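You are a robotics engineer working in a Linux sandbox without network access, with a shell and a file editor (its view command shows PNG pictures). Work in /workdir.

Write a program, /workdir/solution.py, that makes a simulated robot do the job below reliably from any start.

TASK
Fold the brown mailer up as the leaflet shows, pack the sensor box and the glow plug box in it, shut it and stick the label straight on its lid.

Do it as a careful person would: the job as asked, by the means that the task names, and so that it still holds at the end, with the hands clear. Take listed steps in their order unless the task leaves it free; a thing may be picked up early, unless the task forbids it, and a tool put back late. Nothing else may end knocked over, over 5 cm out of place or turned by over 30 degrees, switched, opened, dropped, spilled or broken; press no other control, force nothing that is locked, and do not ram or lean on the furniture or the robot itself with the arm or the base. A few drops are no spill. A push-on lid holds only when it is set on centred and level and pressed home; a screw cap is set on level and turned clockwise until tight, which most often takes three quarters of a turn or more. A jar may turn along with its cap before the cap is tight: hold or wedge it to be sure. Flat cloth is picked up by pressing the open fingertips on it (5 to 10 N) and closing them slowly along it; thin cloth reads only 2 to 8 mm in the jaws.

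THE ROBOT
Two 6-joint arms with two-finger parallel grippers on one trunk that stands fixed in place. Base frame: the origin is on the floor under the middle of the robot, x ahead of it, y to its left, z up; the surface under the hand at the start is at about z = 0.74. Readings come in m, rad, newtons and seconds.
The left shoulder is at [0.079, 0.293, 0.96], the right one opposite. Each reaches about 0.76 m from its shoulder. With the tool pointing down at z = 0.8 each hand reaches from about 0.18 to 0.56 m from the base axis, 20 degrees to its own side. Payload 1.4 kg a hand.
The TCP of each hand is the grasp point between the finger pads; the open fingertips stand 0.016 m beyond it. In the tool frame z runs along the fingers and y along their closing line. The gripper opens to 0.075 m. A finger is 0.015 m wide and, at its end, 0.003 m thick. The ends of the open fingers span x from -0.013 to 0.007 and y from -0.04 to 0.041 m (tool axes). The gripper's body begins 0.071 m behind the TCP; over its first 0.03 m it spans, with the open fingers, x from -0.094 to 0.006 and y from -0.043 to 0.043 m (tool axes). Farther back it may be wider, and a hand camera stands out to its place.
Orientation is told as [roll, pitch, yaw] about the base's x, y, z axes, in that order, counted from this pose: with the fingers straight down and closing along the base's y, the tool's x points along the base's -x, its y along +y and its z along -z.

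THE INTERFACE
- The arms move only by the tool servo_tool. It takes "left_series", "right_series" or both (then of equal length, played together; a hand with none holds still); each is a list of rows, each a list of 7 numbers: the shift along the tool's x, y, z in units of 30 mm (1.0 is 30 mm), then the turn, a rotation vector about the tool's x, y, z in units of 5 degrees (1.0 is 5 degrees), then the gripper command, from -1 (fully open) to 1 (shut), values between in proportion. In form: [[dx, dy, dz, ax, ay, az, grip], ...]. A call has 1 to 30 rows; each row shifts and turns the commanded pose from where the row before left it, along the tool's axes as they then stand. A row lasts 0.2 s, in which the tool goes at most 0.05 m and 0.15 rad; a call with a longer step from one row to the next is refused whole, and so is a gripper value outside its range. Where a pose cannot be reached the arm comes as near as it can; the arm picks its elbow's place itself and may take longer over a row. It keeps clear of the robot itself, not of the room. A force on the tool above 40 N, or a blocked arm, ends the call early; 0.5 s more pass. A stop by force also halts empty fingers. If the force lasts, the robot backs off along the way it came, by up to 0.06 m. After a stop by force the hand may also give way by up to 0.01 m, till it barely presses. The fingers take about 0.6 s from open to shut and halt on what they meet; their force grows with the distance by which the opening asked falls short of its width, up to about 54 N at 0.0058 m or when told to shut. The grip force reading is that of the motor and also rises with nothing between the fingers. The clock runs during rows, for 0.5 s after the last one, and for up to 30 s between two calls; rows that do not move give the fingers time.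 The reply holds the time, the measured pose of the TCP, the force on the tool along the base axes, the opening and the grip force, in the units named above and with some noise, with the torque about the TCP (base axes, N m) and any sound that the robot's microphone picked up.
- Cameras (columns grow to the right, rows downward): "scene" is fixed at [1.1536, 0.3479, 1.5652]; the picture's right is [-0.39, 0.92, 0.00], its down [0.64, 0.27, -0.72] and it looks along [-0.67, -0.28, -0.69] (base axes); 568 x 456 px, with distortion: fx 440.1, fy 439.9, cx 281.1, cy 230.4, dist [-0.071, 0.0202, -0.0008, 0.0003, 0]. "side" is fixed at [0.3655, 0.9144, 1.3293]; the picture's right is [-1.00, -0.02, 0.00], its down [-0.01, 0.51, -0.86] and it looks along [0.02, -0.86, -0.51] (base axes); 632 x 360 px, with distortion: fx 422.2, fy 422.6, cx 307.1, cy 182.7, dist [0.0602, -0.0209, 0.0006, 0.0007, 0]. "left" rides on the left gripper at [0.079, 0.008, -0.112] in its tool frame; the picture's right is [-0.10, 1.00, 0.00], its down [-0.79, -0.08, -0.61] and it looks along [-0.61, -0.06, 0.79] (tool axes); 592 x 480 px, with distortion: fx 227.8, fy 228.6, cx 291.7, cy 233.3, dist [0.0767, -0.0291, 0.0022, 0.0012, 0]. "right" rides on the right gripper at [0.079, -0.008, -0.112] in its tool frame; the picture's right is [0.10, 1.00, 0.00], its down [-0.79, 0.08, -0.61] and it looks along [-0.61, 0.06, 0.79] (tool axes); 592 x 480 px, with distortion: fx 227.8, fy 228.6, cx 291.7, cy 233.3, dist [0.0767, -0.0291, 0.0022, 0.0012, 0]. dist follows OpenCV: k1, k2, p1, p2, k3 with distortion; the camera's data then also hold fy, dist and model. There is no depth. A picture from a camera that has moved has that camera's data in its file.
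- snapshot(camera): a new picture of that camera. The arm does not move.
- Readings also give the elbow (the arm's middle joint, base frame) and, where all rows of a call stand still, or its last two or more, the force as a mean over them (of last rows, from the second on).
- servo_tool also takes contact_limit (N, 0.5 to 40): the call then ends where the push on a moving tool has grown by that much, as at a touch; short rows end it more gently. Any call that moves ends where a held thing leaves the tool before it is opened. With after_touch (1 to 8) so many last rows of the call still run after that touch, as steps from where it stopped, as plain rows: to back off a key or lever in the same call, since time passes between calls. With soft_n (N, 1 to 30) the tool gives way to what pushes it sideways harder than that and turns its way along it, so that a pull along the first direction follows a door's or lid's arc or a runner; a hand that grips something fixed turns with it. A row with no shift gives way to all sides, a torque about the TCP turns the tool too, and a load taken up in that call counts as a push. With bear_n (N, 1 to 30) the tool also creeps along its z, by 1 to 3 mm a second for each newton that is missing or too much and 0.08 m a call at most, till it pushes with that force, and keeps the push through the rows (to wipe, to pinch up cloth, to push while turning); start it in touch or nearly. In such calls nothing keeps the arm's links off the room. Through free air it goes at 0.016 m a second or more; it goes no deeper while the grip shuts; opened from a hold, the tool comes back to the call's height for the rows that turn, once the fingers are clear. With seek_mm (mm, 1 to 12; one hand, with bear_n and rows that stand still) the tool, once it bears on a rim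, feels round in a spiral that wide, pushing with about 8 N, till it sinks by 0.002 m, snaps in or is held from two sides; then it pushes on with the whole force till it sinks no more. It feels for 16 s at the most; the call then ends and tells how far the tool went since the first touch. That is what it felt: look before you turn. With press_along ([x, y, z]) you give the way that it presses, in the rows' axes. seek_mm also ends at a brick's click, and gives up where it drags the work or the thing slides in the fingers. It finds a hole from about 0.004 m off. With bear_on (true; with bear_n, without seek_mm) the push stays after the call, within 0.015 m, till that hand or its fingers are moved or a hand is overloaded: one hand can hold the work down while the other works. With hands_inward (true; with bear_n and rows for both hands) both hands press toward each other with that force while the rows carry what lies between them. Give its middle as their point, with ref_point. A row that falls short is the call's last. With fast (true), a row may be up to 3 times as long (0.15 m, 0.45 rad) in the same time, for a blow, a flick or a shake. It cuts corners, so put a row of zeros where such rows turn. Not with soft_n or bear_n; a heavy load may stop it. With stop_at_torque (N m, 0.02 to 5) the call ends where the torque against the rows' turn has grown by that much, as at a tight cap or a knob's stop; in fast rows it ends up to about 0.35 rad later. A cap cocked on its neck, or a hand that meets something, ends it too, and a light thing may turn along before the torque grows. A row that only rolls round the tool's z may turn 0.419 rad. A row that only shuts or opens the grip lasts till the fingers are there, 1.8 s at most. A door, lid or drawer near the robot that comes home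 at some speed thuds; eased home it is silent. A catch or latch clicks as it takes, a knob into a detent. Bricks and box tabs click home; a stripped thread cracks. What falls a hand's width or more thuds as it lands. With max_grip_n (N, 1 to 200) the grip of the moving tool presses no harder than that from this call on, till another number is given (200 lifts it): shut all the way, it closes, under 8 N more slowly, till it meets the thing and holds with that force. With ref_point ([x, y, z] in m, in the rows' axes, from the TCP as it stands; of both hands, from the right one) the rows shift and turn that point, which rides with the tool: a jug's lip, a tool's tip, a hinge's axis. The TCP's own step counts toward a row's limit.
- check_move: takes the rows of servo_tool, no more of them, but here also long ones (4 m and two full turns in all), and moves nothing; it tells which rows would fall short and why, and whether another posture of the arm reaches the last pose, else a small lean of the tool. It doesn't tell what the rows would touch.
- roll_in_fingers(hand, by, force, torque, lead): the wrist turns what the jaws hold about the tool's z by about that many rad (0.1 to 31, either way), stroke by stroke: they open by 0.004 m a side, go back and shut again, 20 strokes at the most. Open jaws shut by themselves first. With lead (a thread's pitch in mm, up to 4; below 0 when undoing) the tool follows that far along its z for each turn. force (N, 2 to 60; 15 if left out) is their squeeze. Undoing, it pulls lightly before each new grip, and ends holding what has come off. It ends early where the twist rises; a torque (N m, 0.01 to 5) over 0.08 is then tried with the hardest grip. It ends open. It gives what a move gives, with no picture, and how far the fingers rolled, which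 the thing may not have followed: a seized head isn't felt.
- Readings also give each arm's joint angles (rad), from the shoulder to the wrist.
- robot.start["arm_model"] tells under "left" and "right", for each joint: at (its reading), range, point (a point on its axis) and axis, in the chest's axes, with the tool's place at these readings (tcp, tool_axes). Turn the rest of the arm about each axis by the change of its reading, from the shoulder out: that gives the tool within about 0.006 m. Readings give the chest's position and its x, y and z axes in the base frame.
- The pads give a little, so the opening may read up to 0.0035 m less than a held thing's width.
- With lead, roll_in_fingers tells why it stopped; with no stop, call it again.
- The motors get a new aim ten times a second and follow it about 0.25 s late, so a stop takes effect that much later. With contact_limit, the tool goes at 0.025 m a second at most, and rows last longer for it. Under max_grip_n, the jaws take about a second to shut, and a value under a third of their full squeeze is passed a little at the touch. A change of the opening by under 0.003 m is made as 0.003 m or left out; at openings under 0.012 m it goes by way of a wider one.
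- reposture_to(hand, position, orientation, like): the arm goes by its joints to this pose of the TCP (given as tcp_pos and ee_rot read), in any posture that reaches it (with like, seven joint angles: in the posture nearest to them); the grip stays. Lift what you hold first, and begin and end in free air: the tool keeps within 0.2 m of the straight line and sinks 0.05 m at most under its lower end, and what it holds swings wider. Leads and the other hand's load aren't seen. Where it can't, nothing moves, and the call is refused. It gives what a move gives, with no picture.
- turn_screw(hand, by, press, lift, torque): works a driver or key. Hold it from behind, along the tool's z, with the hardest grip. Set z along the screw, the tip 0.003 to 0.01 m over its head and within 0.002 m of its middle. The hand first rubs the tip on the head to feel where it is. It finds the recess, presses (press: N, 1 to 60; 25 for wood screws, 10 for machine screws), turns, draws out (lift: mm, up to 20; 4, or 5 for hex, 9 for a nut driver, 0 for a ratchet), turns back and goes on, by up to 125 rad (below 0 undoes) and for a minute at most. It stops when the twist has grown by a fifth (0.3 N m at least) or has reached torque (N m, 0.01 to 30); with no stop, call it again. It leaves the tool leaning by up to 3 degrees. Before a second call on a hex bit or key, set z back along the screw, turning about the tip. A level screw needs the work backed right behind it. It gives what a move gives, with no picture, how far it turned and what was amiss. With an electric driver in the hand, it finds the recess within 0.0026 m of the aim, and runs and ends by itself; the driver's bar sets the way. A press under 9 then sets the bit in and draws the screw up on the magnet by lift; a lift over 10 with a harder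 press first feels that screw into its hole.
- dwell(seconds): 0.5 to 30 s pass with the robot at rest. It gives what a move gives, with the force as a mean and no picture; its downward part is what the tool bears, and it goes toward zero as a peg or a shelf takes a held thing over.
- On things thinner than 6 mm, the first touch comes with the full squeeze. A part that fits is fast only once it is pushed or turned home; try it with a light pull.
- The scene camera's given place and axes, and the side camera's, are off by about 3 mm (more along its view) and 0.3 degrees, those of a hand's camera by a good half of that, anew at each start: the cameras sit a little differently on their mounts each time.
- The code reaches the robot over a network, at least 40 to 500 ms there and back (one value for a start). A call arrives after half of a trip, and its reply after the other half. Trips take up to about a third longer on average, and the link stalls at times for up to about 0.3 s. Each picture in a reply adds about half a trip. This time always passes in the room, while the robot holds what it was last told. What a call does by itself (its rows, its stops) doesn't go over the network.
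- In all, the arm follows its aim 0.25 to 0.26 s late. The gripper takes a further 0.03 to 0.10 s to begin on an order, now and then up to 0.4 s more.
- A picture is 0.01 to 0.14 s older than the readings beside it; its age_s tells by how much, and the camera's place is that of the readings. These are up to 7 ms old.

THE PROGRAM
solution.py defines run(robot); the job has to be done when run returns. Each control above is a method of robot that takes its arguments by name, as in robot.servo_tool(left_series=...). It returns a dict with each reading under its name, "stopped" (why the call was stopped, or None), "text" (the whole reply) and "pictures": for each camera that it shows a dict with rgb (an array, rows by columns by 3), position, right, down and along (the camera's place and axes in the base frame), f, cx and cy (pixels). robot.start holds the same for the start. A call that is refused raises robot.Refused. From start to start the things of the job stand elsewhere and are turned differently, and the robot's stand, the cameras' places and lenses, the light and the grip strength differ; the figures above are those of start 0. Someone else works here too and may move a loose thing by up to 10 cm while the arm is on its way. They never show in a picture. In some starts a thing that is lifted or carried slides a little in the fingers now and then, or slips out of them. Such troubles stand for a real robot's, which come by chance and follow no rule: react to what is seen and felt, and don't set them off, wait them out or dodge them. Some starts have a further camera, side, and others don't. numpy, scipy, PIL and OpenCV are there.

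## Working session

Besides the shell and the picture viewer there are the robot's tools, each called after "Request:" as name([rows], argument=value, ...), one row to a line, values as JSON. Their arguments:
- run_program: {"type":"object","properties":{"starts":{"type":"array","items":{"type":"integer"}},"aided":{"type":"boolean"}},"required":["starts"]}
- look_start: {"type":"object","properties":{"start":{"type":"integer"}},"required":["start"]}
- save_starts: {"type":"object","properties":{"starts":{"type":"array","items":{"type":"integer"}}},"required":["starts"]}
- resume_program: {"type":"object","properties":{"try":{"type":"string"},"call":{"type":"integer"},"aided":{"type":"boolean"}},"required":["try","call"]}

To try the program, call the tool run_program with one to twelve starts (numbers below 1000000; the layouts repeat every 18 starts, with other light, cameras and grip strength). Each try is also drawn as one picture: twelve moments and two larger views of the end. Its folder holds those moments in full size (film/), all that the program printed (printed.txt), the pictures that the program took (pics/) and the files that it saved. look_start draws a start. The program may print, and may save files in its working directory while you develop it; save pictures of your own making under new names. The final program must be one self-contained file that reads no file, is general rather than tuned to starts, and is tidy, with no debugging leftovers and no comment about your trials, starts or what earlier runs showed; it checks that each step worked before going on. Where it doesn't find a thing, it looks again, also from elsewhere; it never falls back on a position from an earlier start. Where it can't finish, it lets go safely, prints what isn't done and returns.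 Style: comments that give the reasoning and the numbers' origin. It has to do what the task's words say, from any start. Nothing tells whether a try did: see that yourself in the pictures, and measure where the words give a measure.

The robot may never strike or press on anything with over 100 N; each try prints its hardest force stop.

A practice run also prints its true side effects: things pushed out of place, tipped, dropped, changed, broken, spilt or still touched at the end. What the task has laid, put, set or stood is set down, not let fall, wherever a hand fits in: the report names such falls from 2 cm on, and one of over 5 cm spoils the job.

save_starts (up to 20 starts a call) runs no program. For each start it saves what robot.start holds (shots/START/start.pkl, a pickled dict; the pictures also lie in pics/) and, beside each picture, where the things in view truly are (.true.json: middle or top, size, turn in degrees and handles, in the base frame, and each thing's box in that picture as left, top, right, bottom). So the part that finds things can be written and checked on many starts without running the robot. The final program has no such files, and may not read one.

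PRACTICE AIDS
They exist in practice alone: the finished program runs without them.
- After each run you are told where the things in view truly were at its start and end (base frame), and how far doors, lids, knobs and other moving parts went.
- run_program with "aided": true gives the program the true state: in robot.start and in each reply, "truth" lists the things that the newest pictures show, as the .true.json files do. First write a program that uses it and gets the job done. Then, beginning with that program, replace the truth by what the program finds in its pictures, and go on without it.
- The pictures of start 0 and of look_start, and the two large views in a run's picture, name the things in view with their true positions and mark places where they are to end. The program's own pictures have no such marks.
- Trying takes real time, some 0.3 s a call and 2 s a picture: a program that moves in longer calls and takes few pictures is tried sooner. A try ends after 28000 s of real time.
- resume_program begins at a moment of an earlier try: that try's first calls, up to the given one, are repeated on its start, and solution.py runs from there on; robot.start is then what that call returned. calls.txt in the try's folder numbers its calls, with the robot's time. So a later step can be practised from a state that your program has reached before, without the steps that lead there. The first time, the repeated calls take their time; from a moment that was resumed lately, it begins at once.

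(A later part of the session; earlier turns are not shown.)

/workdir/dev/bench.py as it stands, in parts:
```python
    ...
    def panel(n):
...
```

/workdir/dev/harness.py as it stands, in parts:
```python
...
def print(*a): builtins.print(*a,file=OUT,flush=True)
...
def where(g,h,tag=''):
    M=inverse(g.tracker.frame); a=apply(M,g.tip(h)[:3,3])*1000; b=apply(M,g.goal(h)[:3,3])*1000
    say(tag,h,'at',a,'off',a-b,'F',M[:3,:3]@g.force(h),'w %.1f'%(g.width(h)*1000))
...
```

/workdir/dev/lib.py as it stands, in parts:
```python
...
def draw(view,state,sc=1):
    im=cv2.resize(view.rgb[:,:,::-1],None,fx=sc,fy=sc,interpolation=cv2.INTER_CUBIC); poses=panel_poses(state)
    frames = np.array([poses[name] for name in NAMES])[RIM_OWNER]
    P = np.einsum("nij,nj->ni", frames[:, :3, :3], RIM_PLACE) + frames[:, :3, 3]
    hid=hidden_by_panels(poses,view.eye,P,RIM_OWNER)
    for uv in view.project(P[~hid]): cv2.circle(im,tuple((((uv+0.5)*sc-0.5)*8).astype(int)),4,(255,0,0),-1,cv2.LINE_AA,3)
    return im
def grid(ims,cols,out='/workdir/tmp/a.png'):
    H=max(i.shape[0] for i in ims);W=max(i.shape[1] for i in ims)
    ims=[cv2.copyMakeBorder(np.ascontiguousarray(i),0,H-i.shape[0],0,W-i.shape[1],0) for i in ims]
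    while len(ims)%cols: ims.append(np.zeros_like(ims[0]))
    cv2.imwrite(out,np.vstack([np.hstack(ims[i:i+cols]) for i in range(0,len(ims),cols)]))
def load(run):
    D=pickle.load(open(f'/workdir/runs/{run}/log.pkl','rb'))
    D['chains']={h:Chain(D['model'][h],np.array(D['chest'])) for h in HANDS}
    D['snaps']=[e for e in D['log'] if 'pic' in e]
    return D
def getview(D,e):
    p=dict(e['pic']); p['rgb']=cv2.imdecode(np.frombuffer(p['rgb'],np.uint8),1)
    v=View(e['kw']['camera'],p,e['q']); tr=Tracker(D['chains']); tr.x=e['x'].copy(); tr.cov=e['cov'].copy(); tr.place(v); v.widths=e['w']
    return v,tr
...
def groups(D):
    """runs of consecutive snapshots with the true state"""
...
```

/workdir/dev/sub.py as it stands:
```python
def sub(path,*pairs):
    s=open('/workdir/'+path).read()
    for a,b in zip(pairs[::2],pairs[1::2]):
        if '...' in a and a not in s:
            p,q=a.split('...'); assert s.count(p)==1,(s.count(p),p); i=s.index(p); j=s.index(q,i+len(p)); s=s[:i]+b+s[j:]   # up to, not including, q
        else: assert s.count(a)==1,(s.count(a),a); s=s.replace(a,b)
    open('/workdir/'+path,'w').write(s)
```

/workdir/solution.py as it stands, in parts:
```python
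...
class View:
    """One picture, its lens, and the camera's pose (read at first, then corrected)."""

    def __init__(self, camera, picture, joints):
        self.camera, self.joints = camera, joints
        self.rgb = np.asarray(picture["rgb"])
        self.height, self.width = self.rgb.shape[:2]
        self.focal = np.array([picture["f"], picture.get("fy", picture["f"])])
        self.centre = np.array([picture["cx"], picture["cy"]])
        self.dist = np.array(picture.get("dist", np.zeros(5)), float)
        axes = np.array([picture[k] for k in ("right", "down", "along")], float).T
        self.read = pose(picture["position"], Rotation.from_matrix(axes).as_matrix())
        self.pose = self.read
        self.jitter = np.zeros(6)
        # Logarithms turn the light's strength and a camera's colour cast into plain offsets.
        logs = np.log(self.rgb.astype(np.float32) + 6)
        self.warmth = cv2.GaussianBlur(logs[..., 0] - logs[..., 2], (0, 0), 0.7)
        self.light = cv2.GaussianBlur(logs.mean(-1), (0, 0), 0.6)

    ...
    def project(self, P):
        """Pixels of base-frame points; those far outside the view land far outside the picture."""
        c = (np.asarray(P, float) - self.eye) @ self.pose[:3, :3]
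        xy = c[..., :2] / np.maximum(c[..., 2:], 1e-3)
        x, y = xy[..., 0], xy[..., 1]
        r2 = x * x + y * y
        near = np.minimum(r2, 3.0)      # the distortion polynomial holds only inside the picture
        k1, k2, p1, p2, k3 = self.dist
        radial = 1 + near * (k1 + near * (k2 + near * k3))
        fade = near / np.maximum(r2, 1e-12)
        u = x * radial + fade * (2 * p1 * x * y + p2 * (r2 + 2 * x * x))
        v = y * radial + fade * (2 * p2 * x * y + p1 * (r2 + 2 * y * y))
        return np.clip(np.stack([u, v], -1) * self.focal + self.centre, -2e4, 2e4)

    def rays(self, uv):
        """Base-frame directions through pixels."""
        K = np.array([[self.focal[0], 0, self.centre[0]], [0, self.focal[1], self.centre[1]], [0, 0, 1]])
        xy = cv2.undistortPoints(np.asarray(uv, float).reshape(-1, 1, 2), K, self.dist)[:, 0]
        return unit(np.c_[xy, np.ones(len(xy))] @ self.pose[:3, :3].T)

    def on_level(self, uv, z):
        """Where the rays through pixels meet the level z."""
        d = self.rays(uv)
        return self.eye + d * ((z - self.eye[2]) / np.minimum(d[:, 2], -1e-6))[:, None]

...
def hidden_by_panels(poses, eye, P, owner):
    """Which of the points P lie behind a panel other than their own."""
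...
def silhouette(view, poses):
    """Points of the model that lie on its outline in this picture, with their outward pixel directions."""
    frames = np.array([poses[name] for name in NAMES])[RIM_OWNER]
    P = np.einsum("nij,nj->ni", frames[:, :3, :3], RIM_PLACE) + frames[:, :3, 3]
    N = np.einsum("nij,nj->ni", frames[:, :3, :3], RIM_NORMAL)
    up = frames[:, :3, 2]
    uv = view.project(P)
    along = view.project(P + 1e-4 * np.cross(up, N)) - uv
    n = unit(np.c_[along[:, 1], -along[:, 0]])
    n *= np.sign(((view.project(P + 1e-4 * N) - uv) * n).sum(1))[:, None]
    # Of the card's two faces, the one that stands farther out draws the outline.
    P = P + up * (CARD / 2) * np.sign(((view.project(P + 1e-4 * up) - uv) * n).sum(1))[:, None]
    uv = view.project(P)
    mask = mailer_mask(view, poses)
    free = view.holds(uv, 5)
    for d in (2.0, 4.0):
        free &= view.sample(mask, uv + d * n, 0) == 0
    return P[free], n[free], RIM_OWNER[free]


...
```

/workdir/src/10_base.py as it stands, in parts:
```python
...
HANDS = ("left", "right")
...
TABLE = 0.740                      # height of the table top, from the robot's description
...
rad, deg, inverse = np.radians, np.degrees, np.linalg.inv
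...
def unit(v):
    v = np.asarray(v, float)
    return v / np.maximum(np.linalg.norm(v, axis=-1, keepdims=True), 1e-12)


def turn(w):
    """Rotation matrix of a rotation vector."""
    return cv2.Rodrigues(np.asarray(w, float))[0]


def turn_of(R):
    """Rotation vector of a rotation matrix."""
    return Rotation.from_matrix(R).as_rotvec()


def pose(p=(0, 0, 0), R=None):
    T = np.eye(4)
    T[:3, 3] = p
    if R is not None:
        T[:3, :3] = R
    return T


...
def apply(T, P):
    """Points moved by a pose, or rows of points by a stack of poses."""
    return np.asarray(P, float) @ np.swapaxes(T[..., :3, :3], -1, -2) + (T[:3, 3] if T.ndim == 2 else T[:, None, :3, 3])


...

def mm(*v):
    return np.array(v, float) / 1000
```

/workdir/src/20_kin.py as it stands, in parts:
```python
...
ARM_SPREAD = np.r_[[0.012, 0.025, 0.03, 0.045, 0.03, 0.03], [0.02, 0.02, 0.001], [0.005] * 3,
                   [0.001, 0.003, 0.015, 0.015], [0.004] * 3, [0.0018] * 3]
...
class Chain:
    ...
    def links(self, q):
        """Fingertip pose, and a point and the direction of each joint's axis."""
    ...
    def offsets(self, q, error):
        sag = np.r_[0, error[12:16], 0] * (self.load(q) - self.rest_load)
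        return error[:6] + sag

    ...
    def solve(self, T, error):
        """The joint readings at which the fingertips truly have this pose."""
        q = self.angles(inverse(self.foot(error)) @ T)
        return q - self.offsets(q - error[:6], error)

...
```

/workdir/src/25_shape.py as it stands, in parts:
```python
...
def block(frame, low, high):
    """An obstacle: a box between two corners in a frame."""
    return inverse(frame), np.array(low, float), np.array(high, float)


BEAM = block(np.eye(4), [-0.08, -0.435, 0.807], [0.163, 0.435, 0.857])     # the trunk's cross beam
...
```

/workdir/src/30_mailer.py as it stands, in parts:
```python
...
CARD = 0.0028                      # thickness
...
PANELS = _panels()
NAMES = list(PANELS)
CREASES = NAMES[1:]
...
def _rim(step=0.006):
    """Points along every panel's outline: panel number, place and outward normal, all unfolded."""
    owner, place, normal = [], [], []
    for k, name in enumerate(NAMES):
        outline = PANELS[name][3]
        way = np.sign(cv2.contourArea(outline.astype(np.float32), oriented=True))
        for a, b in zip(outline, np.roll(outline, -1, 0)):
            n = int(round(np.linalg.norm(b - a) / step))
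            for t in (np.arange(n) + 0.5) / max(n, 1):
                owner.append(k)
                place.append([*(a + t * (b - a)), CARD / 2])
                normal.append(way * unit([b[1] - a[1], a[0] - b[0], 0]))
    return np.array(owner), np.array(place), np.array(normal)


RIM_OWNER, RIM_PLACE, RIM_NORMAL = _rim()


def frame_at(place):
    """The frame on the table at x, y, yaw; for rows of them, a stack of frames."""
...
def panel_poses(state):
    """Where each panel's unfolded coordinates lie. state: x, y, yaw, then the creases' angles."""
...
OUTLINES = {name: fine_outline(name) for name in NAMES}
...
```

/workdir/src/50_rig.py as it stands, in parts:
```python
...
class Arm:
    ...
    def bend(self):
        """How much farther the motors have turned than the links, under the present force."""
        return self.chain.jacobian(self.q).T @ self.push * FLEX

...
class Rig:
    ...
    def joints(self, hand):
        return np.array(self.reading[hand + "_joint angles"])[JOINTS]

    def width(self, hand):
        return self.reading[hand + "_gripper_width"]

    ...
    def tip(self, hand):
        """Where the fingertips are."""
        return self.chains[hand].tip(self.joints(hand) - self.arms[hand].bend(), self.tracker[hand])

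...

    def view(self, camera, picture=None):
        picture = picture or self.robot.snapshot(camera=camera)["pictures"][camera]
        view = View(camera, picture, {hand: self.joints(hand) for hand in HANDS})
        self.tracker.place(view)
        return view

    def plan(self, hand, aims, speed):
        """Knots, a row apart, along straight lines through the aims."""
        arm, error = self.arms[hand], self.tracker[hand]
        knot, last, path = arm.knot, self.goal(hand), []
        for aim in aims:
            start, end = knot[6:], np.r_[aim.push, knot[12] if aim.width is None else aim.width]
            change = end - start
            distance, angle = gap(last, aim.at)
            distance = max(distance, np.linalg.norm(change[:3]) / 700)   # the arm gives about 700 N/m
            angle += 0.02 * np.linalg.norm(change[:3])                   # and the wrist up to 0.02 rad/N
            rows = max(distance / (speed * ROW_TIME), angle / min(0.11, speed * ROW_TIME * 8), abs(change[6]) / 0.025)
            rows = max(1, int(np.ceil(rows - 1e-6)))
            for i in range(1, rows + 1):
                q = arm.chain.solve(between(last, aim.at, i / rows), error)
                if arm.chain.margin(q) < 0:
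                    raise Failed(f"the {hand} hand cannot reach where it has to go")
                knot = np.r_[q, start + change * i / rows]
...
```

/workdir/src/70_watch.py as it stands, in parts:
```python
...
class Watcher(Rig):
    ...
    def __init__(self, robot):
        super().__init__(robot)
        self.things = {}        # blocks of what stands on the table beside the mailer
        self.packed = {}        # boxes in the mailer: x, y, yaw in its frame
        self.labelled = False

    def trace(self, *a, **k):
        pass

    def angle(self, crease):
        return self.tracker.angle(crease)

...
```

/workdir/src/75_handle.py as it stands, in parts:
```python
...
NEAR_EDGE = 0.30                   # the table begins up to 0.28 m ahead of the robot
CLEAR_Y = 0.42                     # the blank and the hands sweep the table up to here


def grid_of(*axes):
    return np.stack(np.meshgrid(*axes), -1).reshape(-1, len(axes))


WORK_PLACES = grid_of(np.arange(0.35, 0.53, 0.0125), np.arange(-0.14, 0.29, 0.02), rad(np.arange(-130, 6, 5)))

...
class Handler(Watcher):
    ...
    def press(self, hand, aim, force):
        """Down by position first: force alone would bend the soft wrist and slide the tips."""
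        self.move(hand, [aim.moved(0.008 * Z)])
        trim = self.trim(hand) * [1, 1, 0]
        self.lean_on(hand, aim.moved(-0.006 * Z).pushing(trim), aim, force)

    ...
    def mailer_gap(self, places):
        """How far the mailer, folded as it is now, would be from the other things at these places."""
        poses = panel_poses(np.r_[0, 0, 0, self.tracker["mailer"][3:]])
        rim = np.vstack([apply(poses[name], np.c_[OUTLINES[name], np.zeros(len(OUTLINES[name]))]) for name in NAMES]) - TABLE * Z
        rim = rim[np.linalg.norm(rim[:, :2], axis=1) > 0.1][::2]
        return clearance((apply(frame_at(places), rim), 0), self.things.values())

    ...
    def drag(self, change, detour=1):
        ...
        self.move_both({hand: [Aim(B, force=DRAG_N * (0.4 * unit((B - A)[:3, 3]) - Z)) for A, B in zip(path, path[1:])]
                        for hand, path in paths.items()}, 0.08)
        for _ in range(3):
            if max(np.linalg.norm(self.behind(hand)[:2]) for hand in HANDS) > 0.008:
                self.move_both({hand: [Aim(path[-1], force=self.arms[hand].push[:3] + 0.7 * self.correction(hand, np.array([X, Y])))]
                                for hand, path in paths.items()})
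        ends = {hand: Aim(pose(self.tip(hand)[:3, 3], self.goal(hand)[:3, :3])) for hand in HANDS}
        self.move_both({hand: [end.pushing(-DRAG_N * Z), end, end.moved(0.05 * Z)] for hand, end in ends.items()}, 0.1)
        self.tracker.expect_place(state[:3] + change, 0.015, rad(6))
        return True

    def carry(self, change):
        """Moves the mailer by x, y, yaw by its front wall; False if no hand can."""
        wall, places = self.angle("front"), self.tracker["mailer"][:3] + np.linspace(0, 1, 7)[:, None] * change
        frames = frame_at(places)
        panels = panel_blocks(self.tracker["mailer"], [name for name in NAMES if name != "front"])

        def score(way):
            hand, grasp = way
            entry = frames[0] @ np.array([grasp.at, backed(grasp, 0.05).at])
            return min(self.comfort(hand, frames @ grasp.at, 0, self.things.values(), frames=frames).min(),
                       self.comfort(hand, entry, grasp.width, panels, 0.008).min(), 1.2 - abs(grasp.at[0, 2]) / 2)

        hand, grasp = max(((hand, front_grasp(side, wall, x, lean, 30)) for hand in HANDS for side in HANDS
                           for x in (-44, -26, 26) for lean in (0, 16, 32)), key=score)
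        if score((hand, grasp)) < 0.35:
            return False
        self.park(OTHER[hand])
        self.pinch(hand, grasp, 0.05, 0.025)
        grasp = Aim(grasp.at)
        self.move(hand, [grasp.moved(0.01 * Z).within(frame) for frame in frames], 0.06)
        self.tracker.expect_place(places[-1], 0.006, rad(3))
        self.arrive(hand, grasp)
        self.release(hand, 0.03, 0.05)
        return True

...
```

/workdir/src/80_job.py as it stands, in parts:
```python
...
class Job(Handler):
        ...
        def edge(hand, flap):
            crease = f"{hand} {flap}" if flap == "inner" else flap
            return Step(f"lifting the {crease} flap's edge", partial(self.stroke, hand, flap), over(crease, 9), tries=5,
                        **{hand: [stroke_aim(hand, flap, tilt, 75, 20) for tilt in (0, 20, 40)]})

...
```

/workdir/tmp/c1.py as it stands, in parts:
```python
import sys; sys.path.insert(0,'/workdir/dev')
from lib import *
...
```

View /workdir/tmp/a.png

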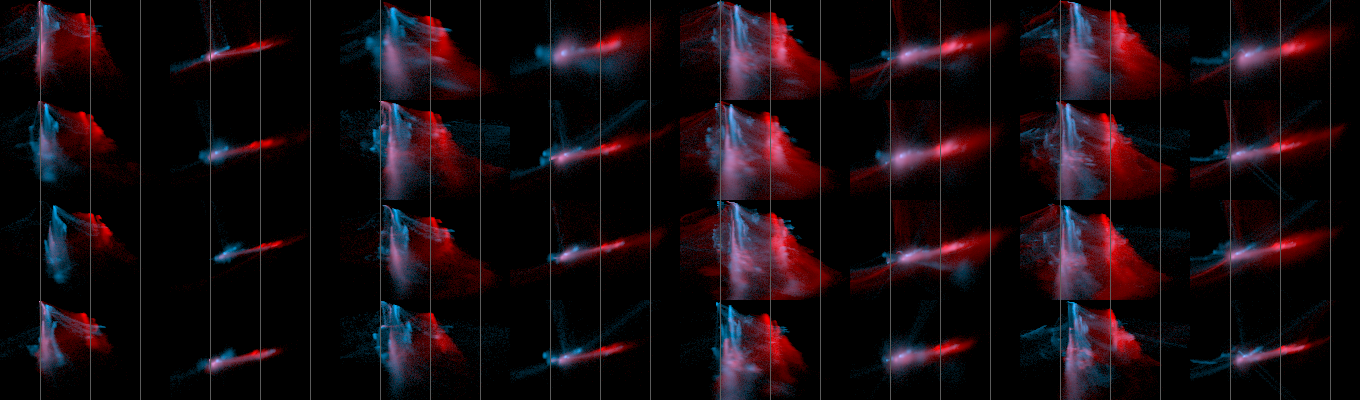

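```bash
cd /workdir && cp src/40_vision.py bak/40_old.py && cat > src/40_vision.py <<'EOF'


# ------------------------------------------------------------------ pictures

class View:
    """One picture, its lens, and the camera's pose (read at first, then corrected)."""

    COARSE = 4      # pixels to a cell of the map of what screens the view

    def __init__(self, camera, picture, joints=None, bend=0, newtons=0):
        self.camera, self.joints, self.bend = camera, joints, bend
        self.rgb = np.asarray(picture["rgb"])
        self.height, self.width = self.rgb.shape[:2]
        self.focal = np.array([picture["f"], picture.get("fy", picture["f"])])
        self.centre = np.array([picture["cx"], picture["cy"]])
        self.dist = np.array(picture.get("dist", np.zeros(5)), float)
        axes = np.array([picture[k] for k in ("right", "down", "along")], float).T
        self.pose = self.read = pose(picture["position"], Rotation.from_matrix(axes).as_matrix())
        # Play in the joints leaves a hand picture 0.6 mm and 0.1 degrees off the arm's model, more under load.
        self.play = np.repeat([0.0006, rad(0.1)], 3) * (1 + newtons / 3 if camera in HANDS else 0.3)
        self.jitter = np.zeros(6)
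        # Logarithms turn the light's strength and a camera's colour cast into plain offsets.
        red, green, blue = np.moveaxis(cv2.GaussianBlur(np.log(self.rgb.astype(np.float32) + 6), (0, 0), 0.7), -1, 0)
        self.light, self.warmth = (red + green + blue) / 3, red - blue
        self.green = green - (2 * red + blue) / 3       # nil for card as for grey things
        smooth = cv2.GaussianBlur(np.log(self.rgb.mean(-1, dtype=np.float32) + 20), (0, 0), 0.9)
        self.slope = np.stack(np.gradient(smooth)[::-1], -1)
        self.card = self.screen = None

    def balance(self, table_warmth):
        """Rates each pixel from -1 (not card) to 1. Card is 0.45 warmer than the table, less where it glares."""
        self.warmth = self.warmth - table_warmth
        middle = np.interp(self.light, np.log([40, 150, 200]), [0.30, 0.27, 0.18]).astype(np.float32)
        brown = np.minimum((self.warmth - middle) / 0.12, (0.2 - np.abs(cv2.blur(self.green, (3, 3)))) / 0.05)
        self.card = brown.clip(-1, 1) * ((self.light - np.log(12)) / 0.4).clip(0, 1)

    def shade(self, balls, blocks):
        """Notes how far one can see in each direction before the robot or a thing is in the way."""
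        cells = np.stack(np.meshgrid(*(np.arange(0, n + self.COARSE, self.COARSE) for n in (self.width, self.height))), -1)
        rays, centres = self.rays(cells).astype(np.float32), (balls[0] - self.eye).astype(np.float32)
        along = rays @ centres.T
        inside = (balls[1] ** 2 - (centres ** 2).sum(1)).astype(np.float32) + along ** 2
        entry = along - np.sqrt(np.abs(inside))
        depth = np.where((inside > 0) & (entry > 0.02), entry, np.inf).min(1)
        for back, low, high in blocks:
            sides = (np.array([low, high]) - apply(back, self.eye))[:, None] / (rays @ back[:3, :3].T + 1e-9)
            entry, out = sides.min(0).max(1), sides.max(0).min(1)
            depth = np.where((0 < entry) & (entry < out), np.minimum(depth, entry), depth)
        self.screen = depth.reshape(cells.shape[:2])

    @property
    def eye(self):
        return self.pose[:3, 3]

    def project(self, P):
        """Pixels of base-frame points; those far outside the view land far outside the picture."""
        c = (np.asarray(P, float) - self.eye) @ self.pose[:3, :3]
        depth = np.maximum(c[..., 2], 1e-3)
        x, y = c[..., 0] / depth, c[..., 1] / depth
        r2 = x * x + y * y
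        near = np.minimum(r2, 3.0)      # the distortion polynomial holds only inside the picture
        k1, k2, p1, p2, k3 = self.dist
        radial = 1 + near * (k1 + near * (k2 + near * k3))
        fade = near / np.maximum(r2, 1e-12)
        u = x * radial + fade * (2 * p1 * x * y + p2 * (r2 + 2 * x * x))
        v = y * radial + fade * (2 * p2 * x * y + p1 * (r2 + 2 * y * y))
        return np.clip(np.stack([u, v], -1) * self.focal + self.centre, -2e4, 2e4)

    def rays(self, uv):
        """Base-frame directions through pixels."""
        K = np.array([[self.focal[0], 0, self.centre[0]], [0, self.focal[1], self.centre[1]], [0, 0, 1]])
        xy = cv2.undistortPoints(np.asarray(uv, float).reshape(-1, 1, 2), K, self.dist)[:, 0]
        return unit(np.c_[xy, np.ones(len(xy))] @ self.pose[:3, :3].T)

    def on_level(self, uv, z):
        """Where the rays through pixels meet the level z."""
        d = self.rays(uv)
        return self.eye + d * ((z - self.eye[2]) / np.minimum(d[:, 2], -1e-6))[:, None]

    def holds(self, uv, border=3):
        return ((uv[..., 0] > border) & (uv[..., 0] < self.width - 1 - border)
                & (uv[..., 1] > border) & (uv[..., 1] < self.height - 1 - border))

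    def shows(self, P, uv):
        """Whether these pixels lie in the picture with a free view as far as the points P."""
        return self.holds(uv) & (self.pick(self.screen, uv / self.COARSE) > np.linalg.norm(P - self.eye, axis=-1))

    @staticmethod
    def pick(image, uv):
        column, row = ((uv[..., i] + 0.5).astype(int).clip(0, image.shape[1 - i] - 1) for i in (0, 1))
        return image[row, column]

    def across(self, P, along):
        """Pixels of points on lines, and the pixel directions square to those lines."""
        uv = self.project(P)
        return uv, unit(self.project(P + 1e-4 * along) - uv)[..., ::-1] * [1, -1]

    def edge_strength(self, uv, n, spread):
        """The steepest change of brightness across a line, less that along it, within so many pixels."""
        slope = self.pick(self.slope, uv + np.multiply.outer(np.linspace(-1, 1, 5), n * spread[..., None]))
        return (np.abs(slope[..., 0] * n[..., 0] + slope[..., 1] * n[..., 1])
                - np.abs(slope[..., 0] * n[..., 1] - slope[..., 1] * n[..., 0])).max(0)


def carried(frames, owner, P, directions=False):
    """Points of the flat blank, each taken along with its own panel."""
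    own = frames[..., owner, :3, :]
    return (own[..., :3] @ P[..., None])[..., 0] + (0 if directions else own[..., 3])


def panel_hits(frames, eye, P):
    """How far beyond each point the ray to it meets each panel: negative before it, infinite if not at all."""
    R = frames[..., :3, :3]
    start, way = (eye - frames[..., None, :3, 3]) @ R, (P - eye)[..., None, :, :] @ R
    t = (CARD / 2 - start[..., 2]) / (way[..., 2] + 1e-12)
    x, y = (((start[..., i] + t * way[..., i]) * 1000 + 300.5).clip(0, 599).astype(int) for i in (0, 1))
    met = (BLANK[y, x] == np.arange(len(NAMES))[:, None]) & (t > 0)
    return np.where(met, (t - 1) * np.linalg.norm(P - eye, axis=-1)[..., None, :], np.inf)


def evidence(view, frames, moving):
    """How well a picture bears out each of a stack of guesses at the poses of the moving panels.

    They should cover brown that no other panel explains, and their cut edges should show even against
    other card. A clear edge counts about 1 for each centimetre."""
    mine = moving[FACE_OWNER]
    P = carried(frames, FACE_OWNER[mine], FACE_PLACE[mine])
    uv, met = view.project(P), np.isfinite(panel_hits(frames, view.eye, P))
    facing = np.abs((frames[:, FACE_OWNER[mine], :3, 2] * unit(P - view.eye)).sum(-1))
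    share = facing * ~met[:, ~moving].any(1) / np.maximum(1, met.sum(1))
    score = 0.7 * (share * view.shows(P, uv) * view.pick(view.card, uv)).sum(1)
    mine = moving[RIM_OWNER] & RIM_CUT
    P, along = carried(frames, RIM_OWNER[mine], RIM_PLACE[mine]), carried(frames, RIM_OWNER[mine], np.cross(Z, RIM_NORMAL[mine]), True)
    uv, n = view.across(P, along)
    length = np.linalg.norm(np.cross(along, unit(P - view.eye)), axis=-1)
    seen = view.shows(P, uv) & (panel_hits(frames, view.eye, P).min(1) > -0.003)
    strength = view.edge_strength(uv, n, (0.002 * view.focal[0] / np.linalg.norm(P - view.eye, axis=-1)).clip(0.7, 4))
    return score + (seen * length * np.interp(strength, [0.005, 0.035], [-0.5, 0.6])).sum(1)


def silhouette(view, frames):
    """Points of the model that lie on its outline in this picture, with their outward pixel directions."""
    P, out = carried(frames, RIM_OWNER, RIM_PLACE), carried(frames, RIM_OWNER, RIM_NORMAL, True)
    up = frames[RIM_OWNER, :3, 2]
    uv, n = view.across(P, np.cross(up, out))
    n *= np.sign(((view.project(P + 1e-4 * out) - uv) * n).sum(1))[:, None]
    # Of the card's two faces, the one that stands farther out draws the outline.
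    P = P + up * (CARD / 2) * np.sign(((view.project(P + 1e-4 * up) - uv) * n).sum(1))[:, None]
    uv = view.project(P)
    mask = np.zeros((view.height, view.width), np.uint8)
    for name, frame in zip(NAMES, frames):
        for face in view.project(apply(frame, OUTLINES[name] + CARD * np.array([[0 * Z], [Z]]))):
            cv2.fillPoly(mask, [np.round(face * 8).astype(np.int32)], 1, shift=3)
    mask = cv2.morphologyEx(mask, cv2.MORPH_CLOSE, np.ones((3, 3), np.uint8))
    free = view.shows(P, uv) & (view.pick(mask, uv + 2 * n) == 0) & (view.pick(mask, uv + 4 * n) == 0)
    return P[free], n[free], RIM_OWNER[free]


def find_edges(view, P, n, reach):
    """Pixel offsets along n, each within its reach, to where the card ends, and which of them were found."""
    steps = np.arange(-reach.max(initial=1) - 3.5, reach.max(initial=1) + 3.6, 0.5)
    line = view.project(P)[:, None] + steps[:, None] * n[:, None]
    card = map_coordinates(view.card, [line[..., 1], line[..., 0]], order=1, mode="nearest")
    free, steps = view.shows(P[:, None], line), steps[4:-4]
    drop = (card[:, :-8] - card[:, 8:]) * free[:, :-8] * free[:, 8:]
    far = np.abs(steps) / reach[:, None]
    best = np.argmax(drop * (1 - 0.35 * far) * (far <= 1), 1)
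    # Where the rating falls most steeply within 2 pixels of the best place is the edge.
    window = (best[:, None] + np.arange(9), best[:, None] + np.arange(8))
    fall = np.maximum(-np.diff(np.take_along_axis(card, window[0], 1)), 1e-3) ** 2
    offset = steps[0] - 1.75 + 0.5 * (fall * window[1]).sum(1) / fall.sum(1)
    return offset, drop[np.arange(len(P)), best] > 1
EOF
cat > src/45_track.py <<'EOF'


# ------------------------------------------------------------------ following the mailer

def twist_pose(T, twist):
    """T shifted by twist[:3] and turned in place by twist[3:]."""
    return pose(T[:3, 3] + twist[:3], turn(twist[3:]) @ T[:3, :3])


class Tracker:
    """One Kalman filter for the mailer, both arms' errors and the fixed cameras' errors.

    The mailer's outline is known, so each picture of it both finds the mailer and
    calibrates the camera that took it, and with a hand camera the arm.
    """

    def __init__(self, chains):
        self.chains = chains
        spreads = {"mailer": np.r_[0.1, 0.1, 1.0, np.full(len(CREASES), 1e-3)]}
        spreads.update({hand: ARM_SPREAD for hand in HANDS})
        spreads.update({camera: np.r_[[0.004] * 3, [rad(0.3)] * 3] for camera in ("scene", "side")})
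        ends = np.cumsum([len(s) for s in spreads.values()])
        self.part = {key: slice(end - len(s), end) for (key, s), end in zip(spreads.items(), ends)}
        self.x = np.zeros(ends[-1])
        self.cov = np.diag(np.concatenate(list(spreads.values())) ** 2)
        self.locked = set()     # creases that the finished walls hold fast

    def __getitem__(self, key):
        return self.x[self.part[key]]

    @property
    def frame(self):
        return frame_at(self.x[:3])

    @property
    def frames(self):
        return np.array(list(panel_poses(self["mailer"]).values()))

    def angle(self, crease):
        return deg(self.x[3 + CREASES.index(crease)])

    def doubt(self, crease):
        i = 3 + CREASES.index(crease)
        return deg(np.sqrt(self.cov[i, i]))

    def _forget(self, i, value, spread):
        self.x[i] = value
        self.cov[i, :] = self.cov[:, i] = 0
        self.cov[i, i] = spread ** 2

    def expect(self, crease, angle, spread=12):
        """Start afresh on a crease that has been worked on (degrees)."""
        self._forget(3 + CREASES.index(crease), rad(angle), rad(spread))

    def expect_place(self, place, spread):
        """Start afresh on x, y and yaw; the spread holds 0.14 m from the middle as well."""
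        for i, s in enumerate((spread, spread, spread / 0.14)):
            self._forget(i, place[i], s)

    def loosen(self, spread, degrees):
        """The mailer may have slid by about this much, and what stands up may have swung."""
        swing = [degrees * (frame[2, 2] < 0.998 and name not in self.locked) for name, frame in zip(CREASES, self.frames[1:])]
        part = self.part["mailer"]
        self.cov[part, part] += np.diag(np.r_[spread, spread, spread / 0.14, rad(swing)]) ** 2

    # -------------------------------------------------------------- the cameras

    def camera_pose(self, view, error):
        if view.camera not in HANDS:
            return twist_pose(view.read, error)
        chain = self.chains[view.camera]
        seat = inverse(chain.tip(view.joints)) @ view.read
        return chain.tip(view.joints - view.bend, error) @ twist_pose(seat, np.r_[error[19:22], error[16:19]])

    def place(self, view):
        view.pose = twist_pose(self.camera_pose(view, self[view.camera]), view.jitter)

    def _camera_slope(self, view):
        """How the camera's pose changes with each of its error terms."""
        error = self[view.camera]
        T = self.camera_pose(view, error)
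        moved = [self.camera_pose(view, error + 1e-5 * e) for e in np.eye(len(error))]
        return np.array([np.r_[M[:3, 3] - T[:3, 3], turn_of(M[:3, :3] @ T[:3, :3].T)] for M in moved]).T / 1e-5

    # -------------------------------------------------------------- fine fitting

    @staticmethod
    def _slopes(view, frames, P, n, owner):
        """Change of each point's pixel along n with the mailer's state and with the camera's pose."""
        g = ((view.project(P + 1e-5 * np.eye(3)[:, None]) - view.project(P)) * n).sum(-1).T / 1e-5
        moment = np.cross(P, g)
        columns = [g[:, 0], g[:, 1], (moment - np.cross(frames[0, :3, 3], g))[:, 2]]
        for i, (name, frame) in enumerate(zip(CREASES, frames[1:])):
            point, axis = apply(frame, PANELS[name][1]), frame[:3, :3] @ PANELS[name][2]
            columns.append((moment @ axis - g @ np.cross(axis, point)) * ANCESTRY[owner, i])
        return np.array(columns).T, -np.c_[g, moment - np.cross(view.eye, g)]

    def update(self, views, reaches=(16, 10, 6, 4, 3)):
        """Fits everything to the outline in these pictures, searching at most that many pixels round by round.

        Returns the share of the expected outline that was found in place.
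        """
        prior, size = self.x.copy(), len(self.x)
        slopes = [self._camera_slope(view) for view in views]
        spread = np.diag(np.concatenate([np.zeros(size)] + [view.play ** 2 for view in views]))
        spread[:size, :size] = self.cov
        known = inverse(spread)
        for view in views:
            view.jitter = np.zeros(6)
            self.place(view)
        for most in reaches:
            frames, found = self.frames, []
            for k, (view, slope) in enumerate(zip(views, slopes)):
                P, n, owner = silhouette(view, frames)
                by_mailer, by_camera = self._slopes(view, frames, P, n, owner)
                J = np.zeros((len(P), len(spread)))
                J[:, self.part["mailer"]] = by_mailer
                J[:, self.part[view.camera]] = by_camera @ slope
                J[:, size + 6 * k:][:, :6] = by_camera
                reach = np.minimum(most, 2.5 + 2.5 * np.sqrt(((J @ spread) * J).sum(1)))
                found.append((J, reach, *find_edges(view, P, n, reach)))
            J, reach, offset, good = (np.concatenate(part) for part in zip(*found))
            away = np.concatenate([self.x - prior] + [view.jitter for view in views])
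            rest = offset
            for _ in range(4):
                # Neighbouring points share their errors, so each counts as 1.2 px, not its true 0.3 px.
                weight = good / (1 + (rest / np.maximum(0.7, reach / 4)) ** 2) / np.maximum(1.2, reach / 3) ** 2
                normal = (J.T * weight) @ J + known
                step = np.linalg.solve(normal, (J.T * weight) @ offset - known @ away)
                rest = offset - J @ step
            self.x += step[:size]
            for view, jitter in zip(views, step[size:].reshape(-1, 6)):
                view.jitter = view.jitter + jitter
                self.place(view)
        self.cov = inverse(normal)[:size, :size]
        return (good & (np.abs(rest) < 2)).sum() / (len(good) + 3)
EOF
cat > tmp/e.py <<'EOF'
import sys; sys.path.insert(0,'/workdir/dev')
from sub import sub
sub('src/30_mailer.py','RIM_OWNER, RIM_PLACE, RIM_NORMAL = _rim()\n','''def _blank():
    """A map of the flat blank in mm, about its origin at (300, 300): the panels' numbers, or -1."""
    owners = np.full((600, 600), -1, np.int16)
    for k, name in enumerate(NAMES):
        cv2.fillPoly(owners, [np.round((PANELS[name][3] * 1000 + 300) * 8).astype(np.int32)], k, shift=3)
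    return owners


def panel_at(P):
    return BLANK[tuple(np.round(P[:, 1::-1] * 1000 + 300).astype(int).T)]


def hangs_on(name, crease):
    return name is not None and (name == crease or hangs_on(PANELS[name][0], crease))


BLANK = _blank()
ANCESTRY = np.array([[hangs_on(name, crease) for crease in CREASES] for name in NAMES])
RIM_OWNER, RIM_PLACE, RIM_NORMAL = _rim()
RIM_CUT = panel_at(RIM_PLACE + 0.0018 * RIM_NORMAL) < 0      # cut edges, as against creases
FACE_PLACE = grid_of(np.arange(-0.234, 0.24, 0.012), np.arange(-0.12, 0.29, 0.012), [CARD / 2])
FACE_PLACE = FACE_PLACE[panel_at(FACE_PLACE) >= 0]
FACE_OWNER = panel_at(FACE_PLACE)
''',
"    outline = PANELS[name][3]\n    return np.vstack([np.linspace","    outline = np.pad(PANELS[name][3], [(0, 0), (0, 1)])\n    return np.vstack([np.linspace")
sub('src/75_handle.py','''def grid_of(*axes):
    return np.stack(np.meshgrid(*axes), -1).reshape(-1, len(axes))


''','',"up to here\n\n\nWORK","up to here\nWORK","np.c_[OUTLINES[name], np.zeros(len(OUTLINES[name]))]","OUTLINES[name]",
"state[:3] + change, 0.015, rad(6))","state[:3] + change, 0.02)","places[-1], 0.006, rad(3))","places[-1], 0.006)")
sub('src/10_base.py','def mm(*v):','''def grid_of(*axes):
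    return np.stack(np.meshgrid(*axes), -1).reshape(-1, len(axes))


def mm(*v):''')
sub('src/50_rig.py','''    def view(self, camera, picture=None):...    def plan(''','')
sub('src/70_watch.py','''        self.labelled = False
''','''        self.labelled = False
        self.tints = {}         # how warm the table looks to each camera
''','''    def angle(self, crease):''','''    def view(self, camera, picture=None):
        """Takes a picture and works out what the robot and the other things hide in it."""
        picture = picture or self.robot.snapshot(camera=camera)["pictures"][camera]
        arm = self.arms.get(camera)
        view = View(camera, picture, self.joints(camera), arm.bend(), np.linalg.norm(arm.push[:3])) if arm else View(camera, picture)
        self.tracker.place(view)
        balls = []
        for hand in HANDS:
            q = self.joints(hand) - self.arms[hand].bend()
            centres, radii = self.balls(hand, q, self.width(hand))
            points = self.chains[hand].links(q)[1]
            balls += [(centres, radii + (0.002 if hand == camera else 0.007)), (np.linspace(points[0], points[2], 10), np.full(10, 0.055))]
        view.shade([np.concatenate(part) for part in zip(*balls)], [BEAM, *self.things.values()])
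        if camera not in self.tints:
            table = grid_of(np.arange(0.3, 0.6, 0.01), np.arange(-0.45, 0.45, 0.01), [TABLE])
            uv = view.project(table)
            light, warmth = (view.pick(image, uv[view.shows(table, uv)]) for image in (view.light, view.warmth))
            self.tints[camera] = np.median(warmth[light > np.percentile(light, 70)])
        view.balance(self.tints[camera])
        return view

    def angle(self, crease):''')
sub('dev/lib.py',"    hid=hidden_by_panels(poses,view.eye,P,RIM_OWNER)","    hid=panel_hits(np.array(list(poses.values())),view.eye,P).min(0)<-0.003",
"v=View(e['kw']['camera'],p,e['q'])","v=View(e['kw']['camera'],p,e['q'].get(e['kw']['camera']))")
EOF
python3 tmp/e.py
cat >> dev/lib.py <<'EOF'
class Tape:
    """a robot that only hands out logged pictures"""
    Refused=RuntimeError
    def __init__(s,D):
        s.start=dict(D['start'] or min(D['ckpt'].values(),key=lambda s:s['n'])['reading']); s.start.update(arm_model=D['model']); s.start['chest position']=D['chest']; s.start.setdefault('pictures',{'scene':0,'side':0})
    def snapshot(s,camera):
        p=dict(next(e for e in s.group['snaps'] if e['kw']['camera']==camera)['pic']); p['rgb']=cv2.imdecode(np.frombuffer(p['rgb'],np.uint8),1); return {'pictures':{camera:p}}
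def wind(g,group):
    g.robot.group=group; e=group['snaps'][0]; g.reading={}
    for h in HANDS:
        g.reading[h+'_joint angles']=np.insert(e['q'][h],2,0); g.reading[h+'_gripper_width']=e['w'][h]; a=g.arms[h]; a.q=e['q'][h].copy(); a.push=np.r_[e['push'][h],0,0,0][:6] if 'push' in e else np.zeros(6)
    return [e['kw']['camera'] for e in group['snaps']]
def true_things(g,T):
    t=T.get('label feeder')
    if t: g.things['feeder']=block(frame_at([*t['centre'][:2],rad(t['yaw'])])@pose(mm(0,-43,75)),mm(-62,-42,-75),mm(62,105,12))
def overlay(v,state,sc=0.62,mode=0):
    im=draw(v,state) if mode==0 else cv2.applyColorMap(((v.card+1)*127).astype('u1'),cv2.COLORMAP_VIRIDIS)
    m=np.isfinite(v.pick(v.screen,np.stack(np.meshgrid(np.arange(v.width),np.arange(v.height)),-1)/4)); im[m]=im[m]*0.8+[0,0,50]
    return cv2.resize(im[::-1,::-1] if v.camera in HANDS else im,None,fx=sc,fy=sc,interpolation=cv2.INTER_AREA)
EOF
cat > tmp/c2.py <<'EOF'
import sys,time; sys.path.insert(0,'/workdir/dev')
from lib import *
D=load(sys.argv[1]); g=Job(Tape(D)); ims=[]
for c,p in D['start']['pictures'].items(): g.view(c,p)
print(g.tints)
for G in groups(D):
    if str(G['n']) not in sys.argv[2:]: continue
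    cams=wind(g,G); e=G['snaps'][0]; tr=g.tracker; tr.x=e['x'].copy(); tr.cov=e['cov'].copy(); tr.x[:19]=G['true']; tr.loosen(0.002,1)
    t=time.time(); V=[g.view(c) for c in cams]; t1=time.time(); f=tr.update(V); print(f,t1-t,time.time()-t1)
    ims+=[overlay(v,tr['mailer'],0.55) for v in V]+[overlay(v,tr['mailer'],0.55,1) for v in V]
grid(ims,4)
EOF
python3 tmp/c2.py 060_start2 315 549
```

```text
{'scene': np.float32(0.053260326), 'right': np.float32(0.16671753), 'left': np.float32(0.16267443), 'side': np.float32(0.12862587)}
0.8442367601246106 0.19525837898254395 0.0993344783782959
0.9366515837104072 0.20192956924438477 0.10855293273925781
```

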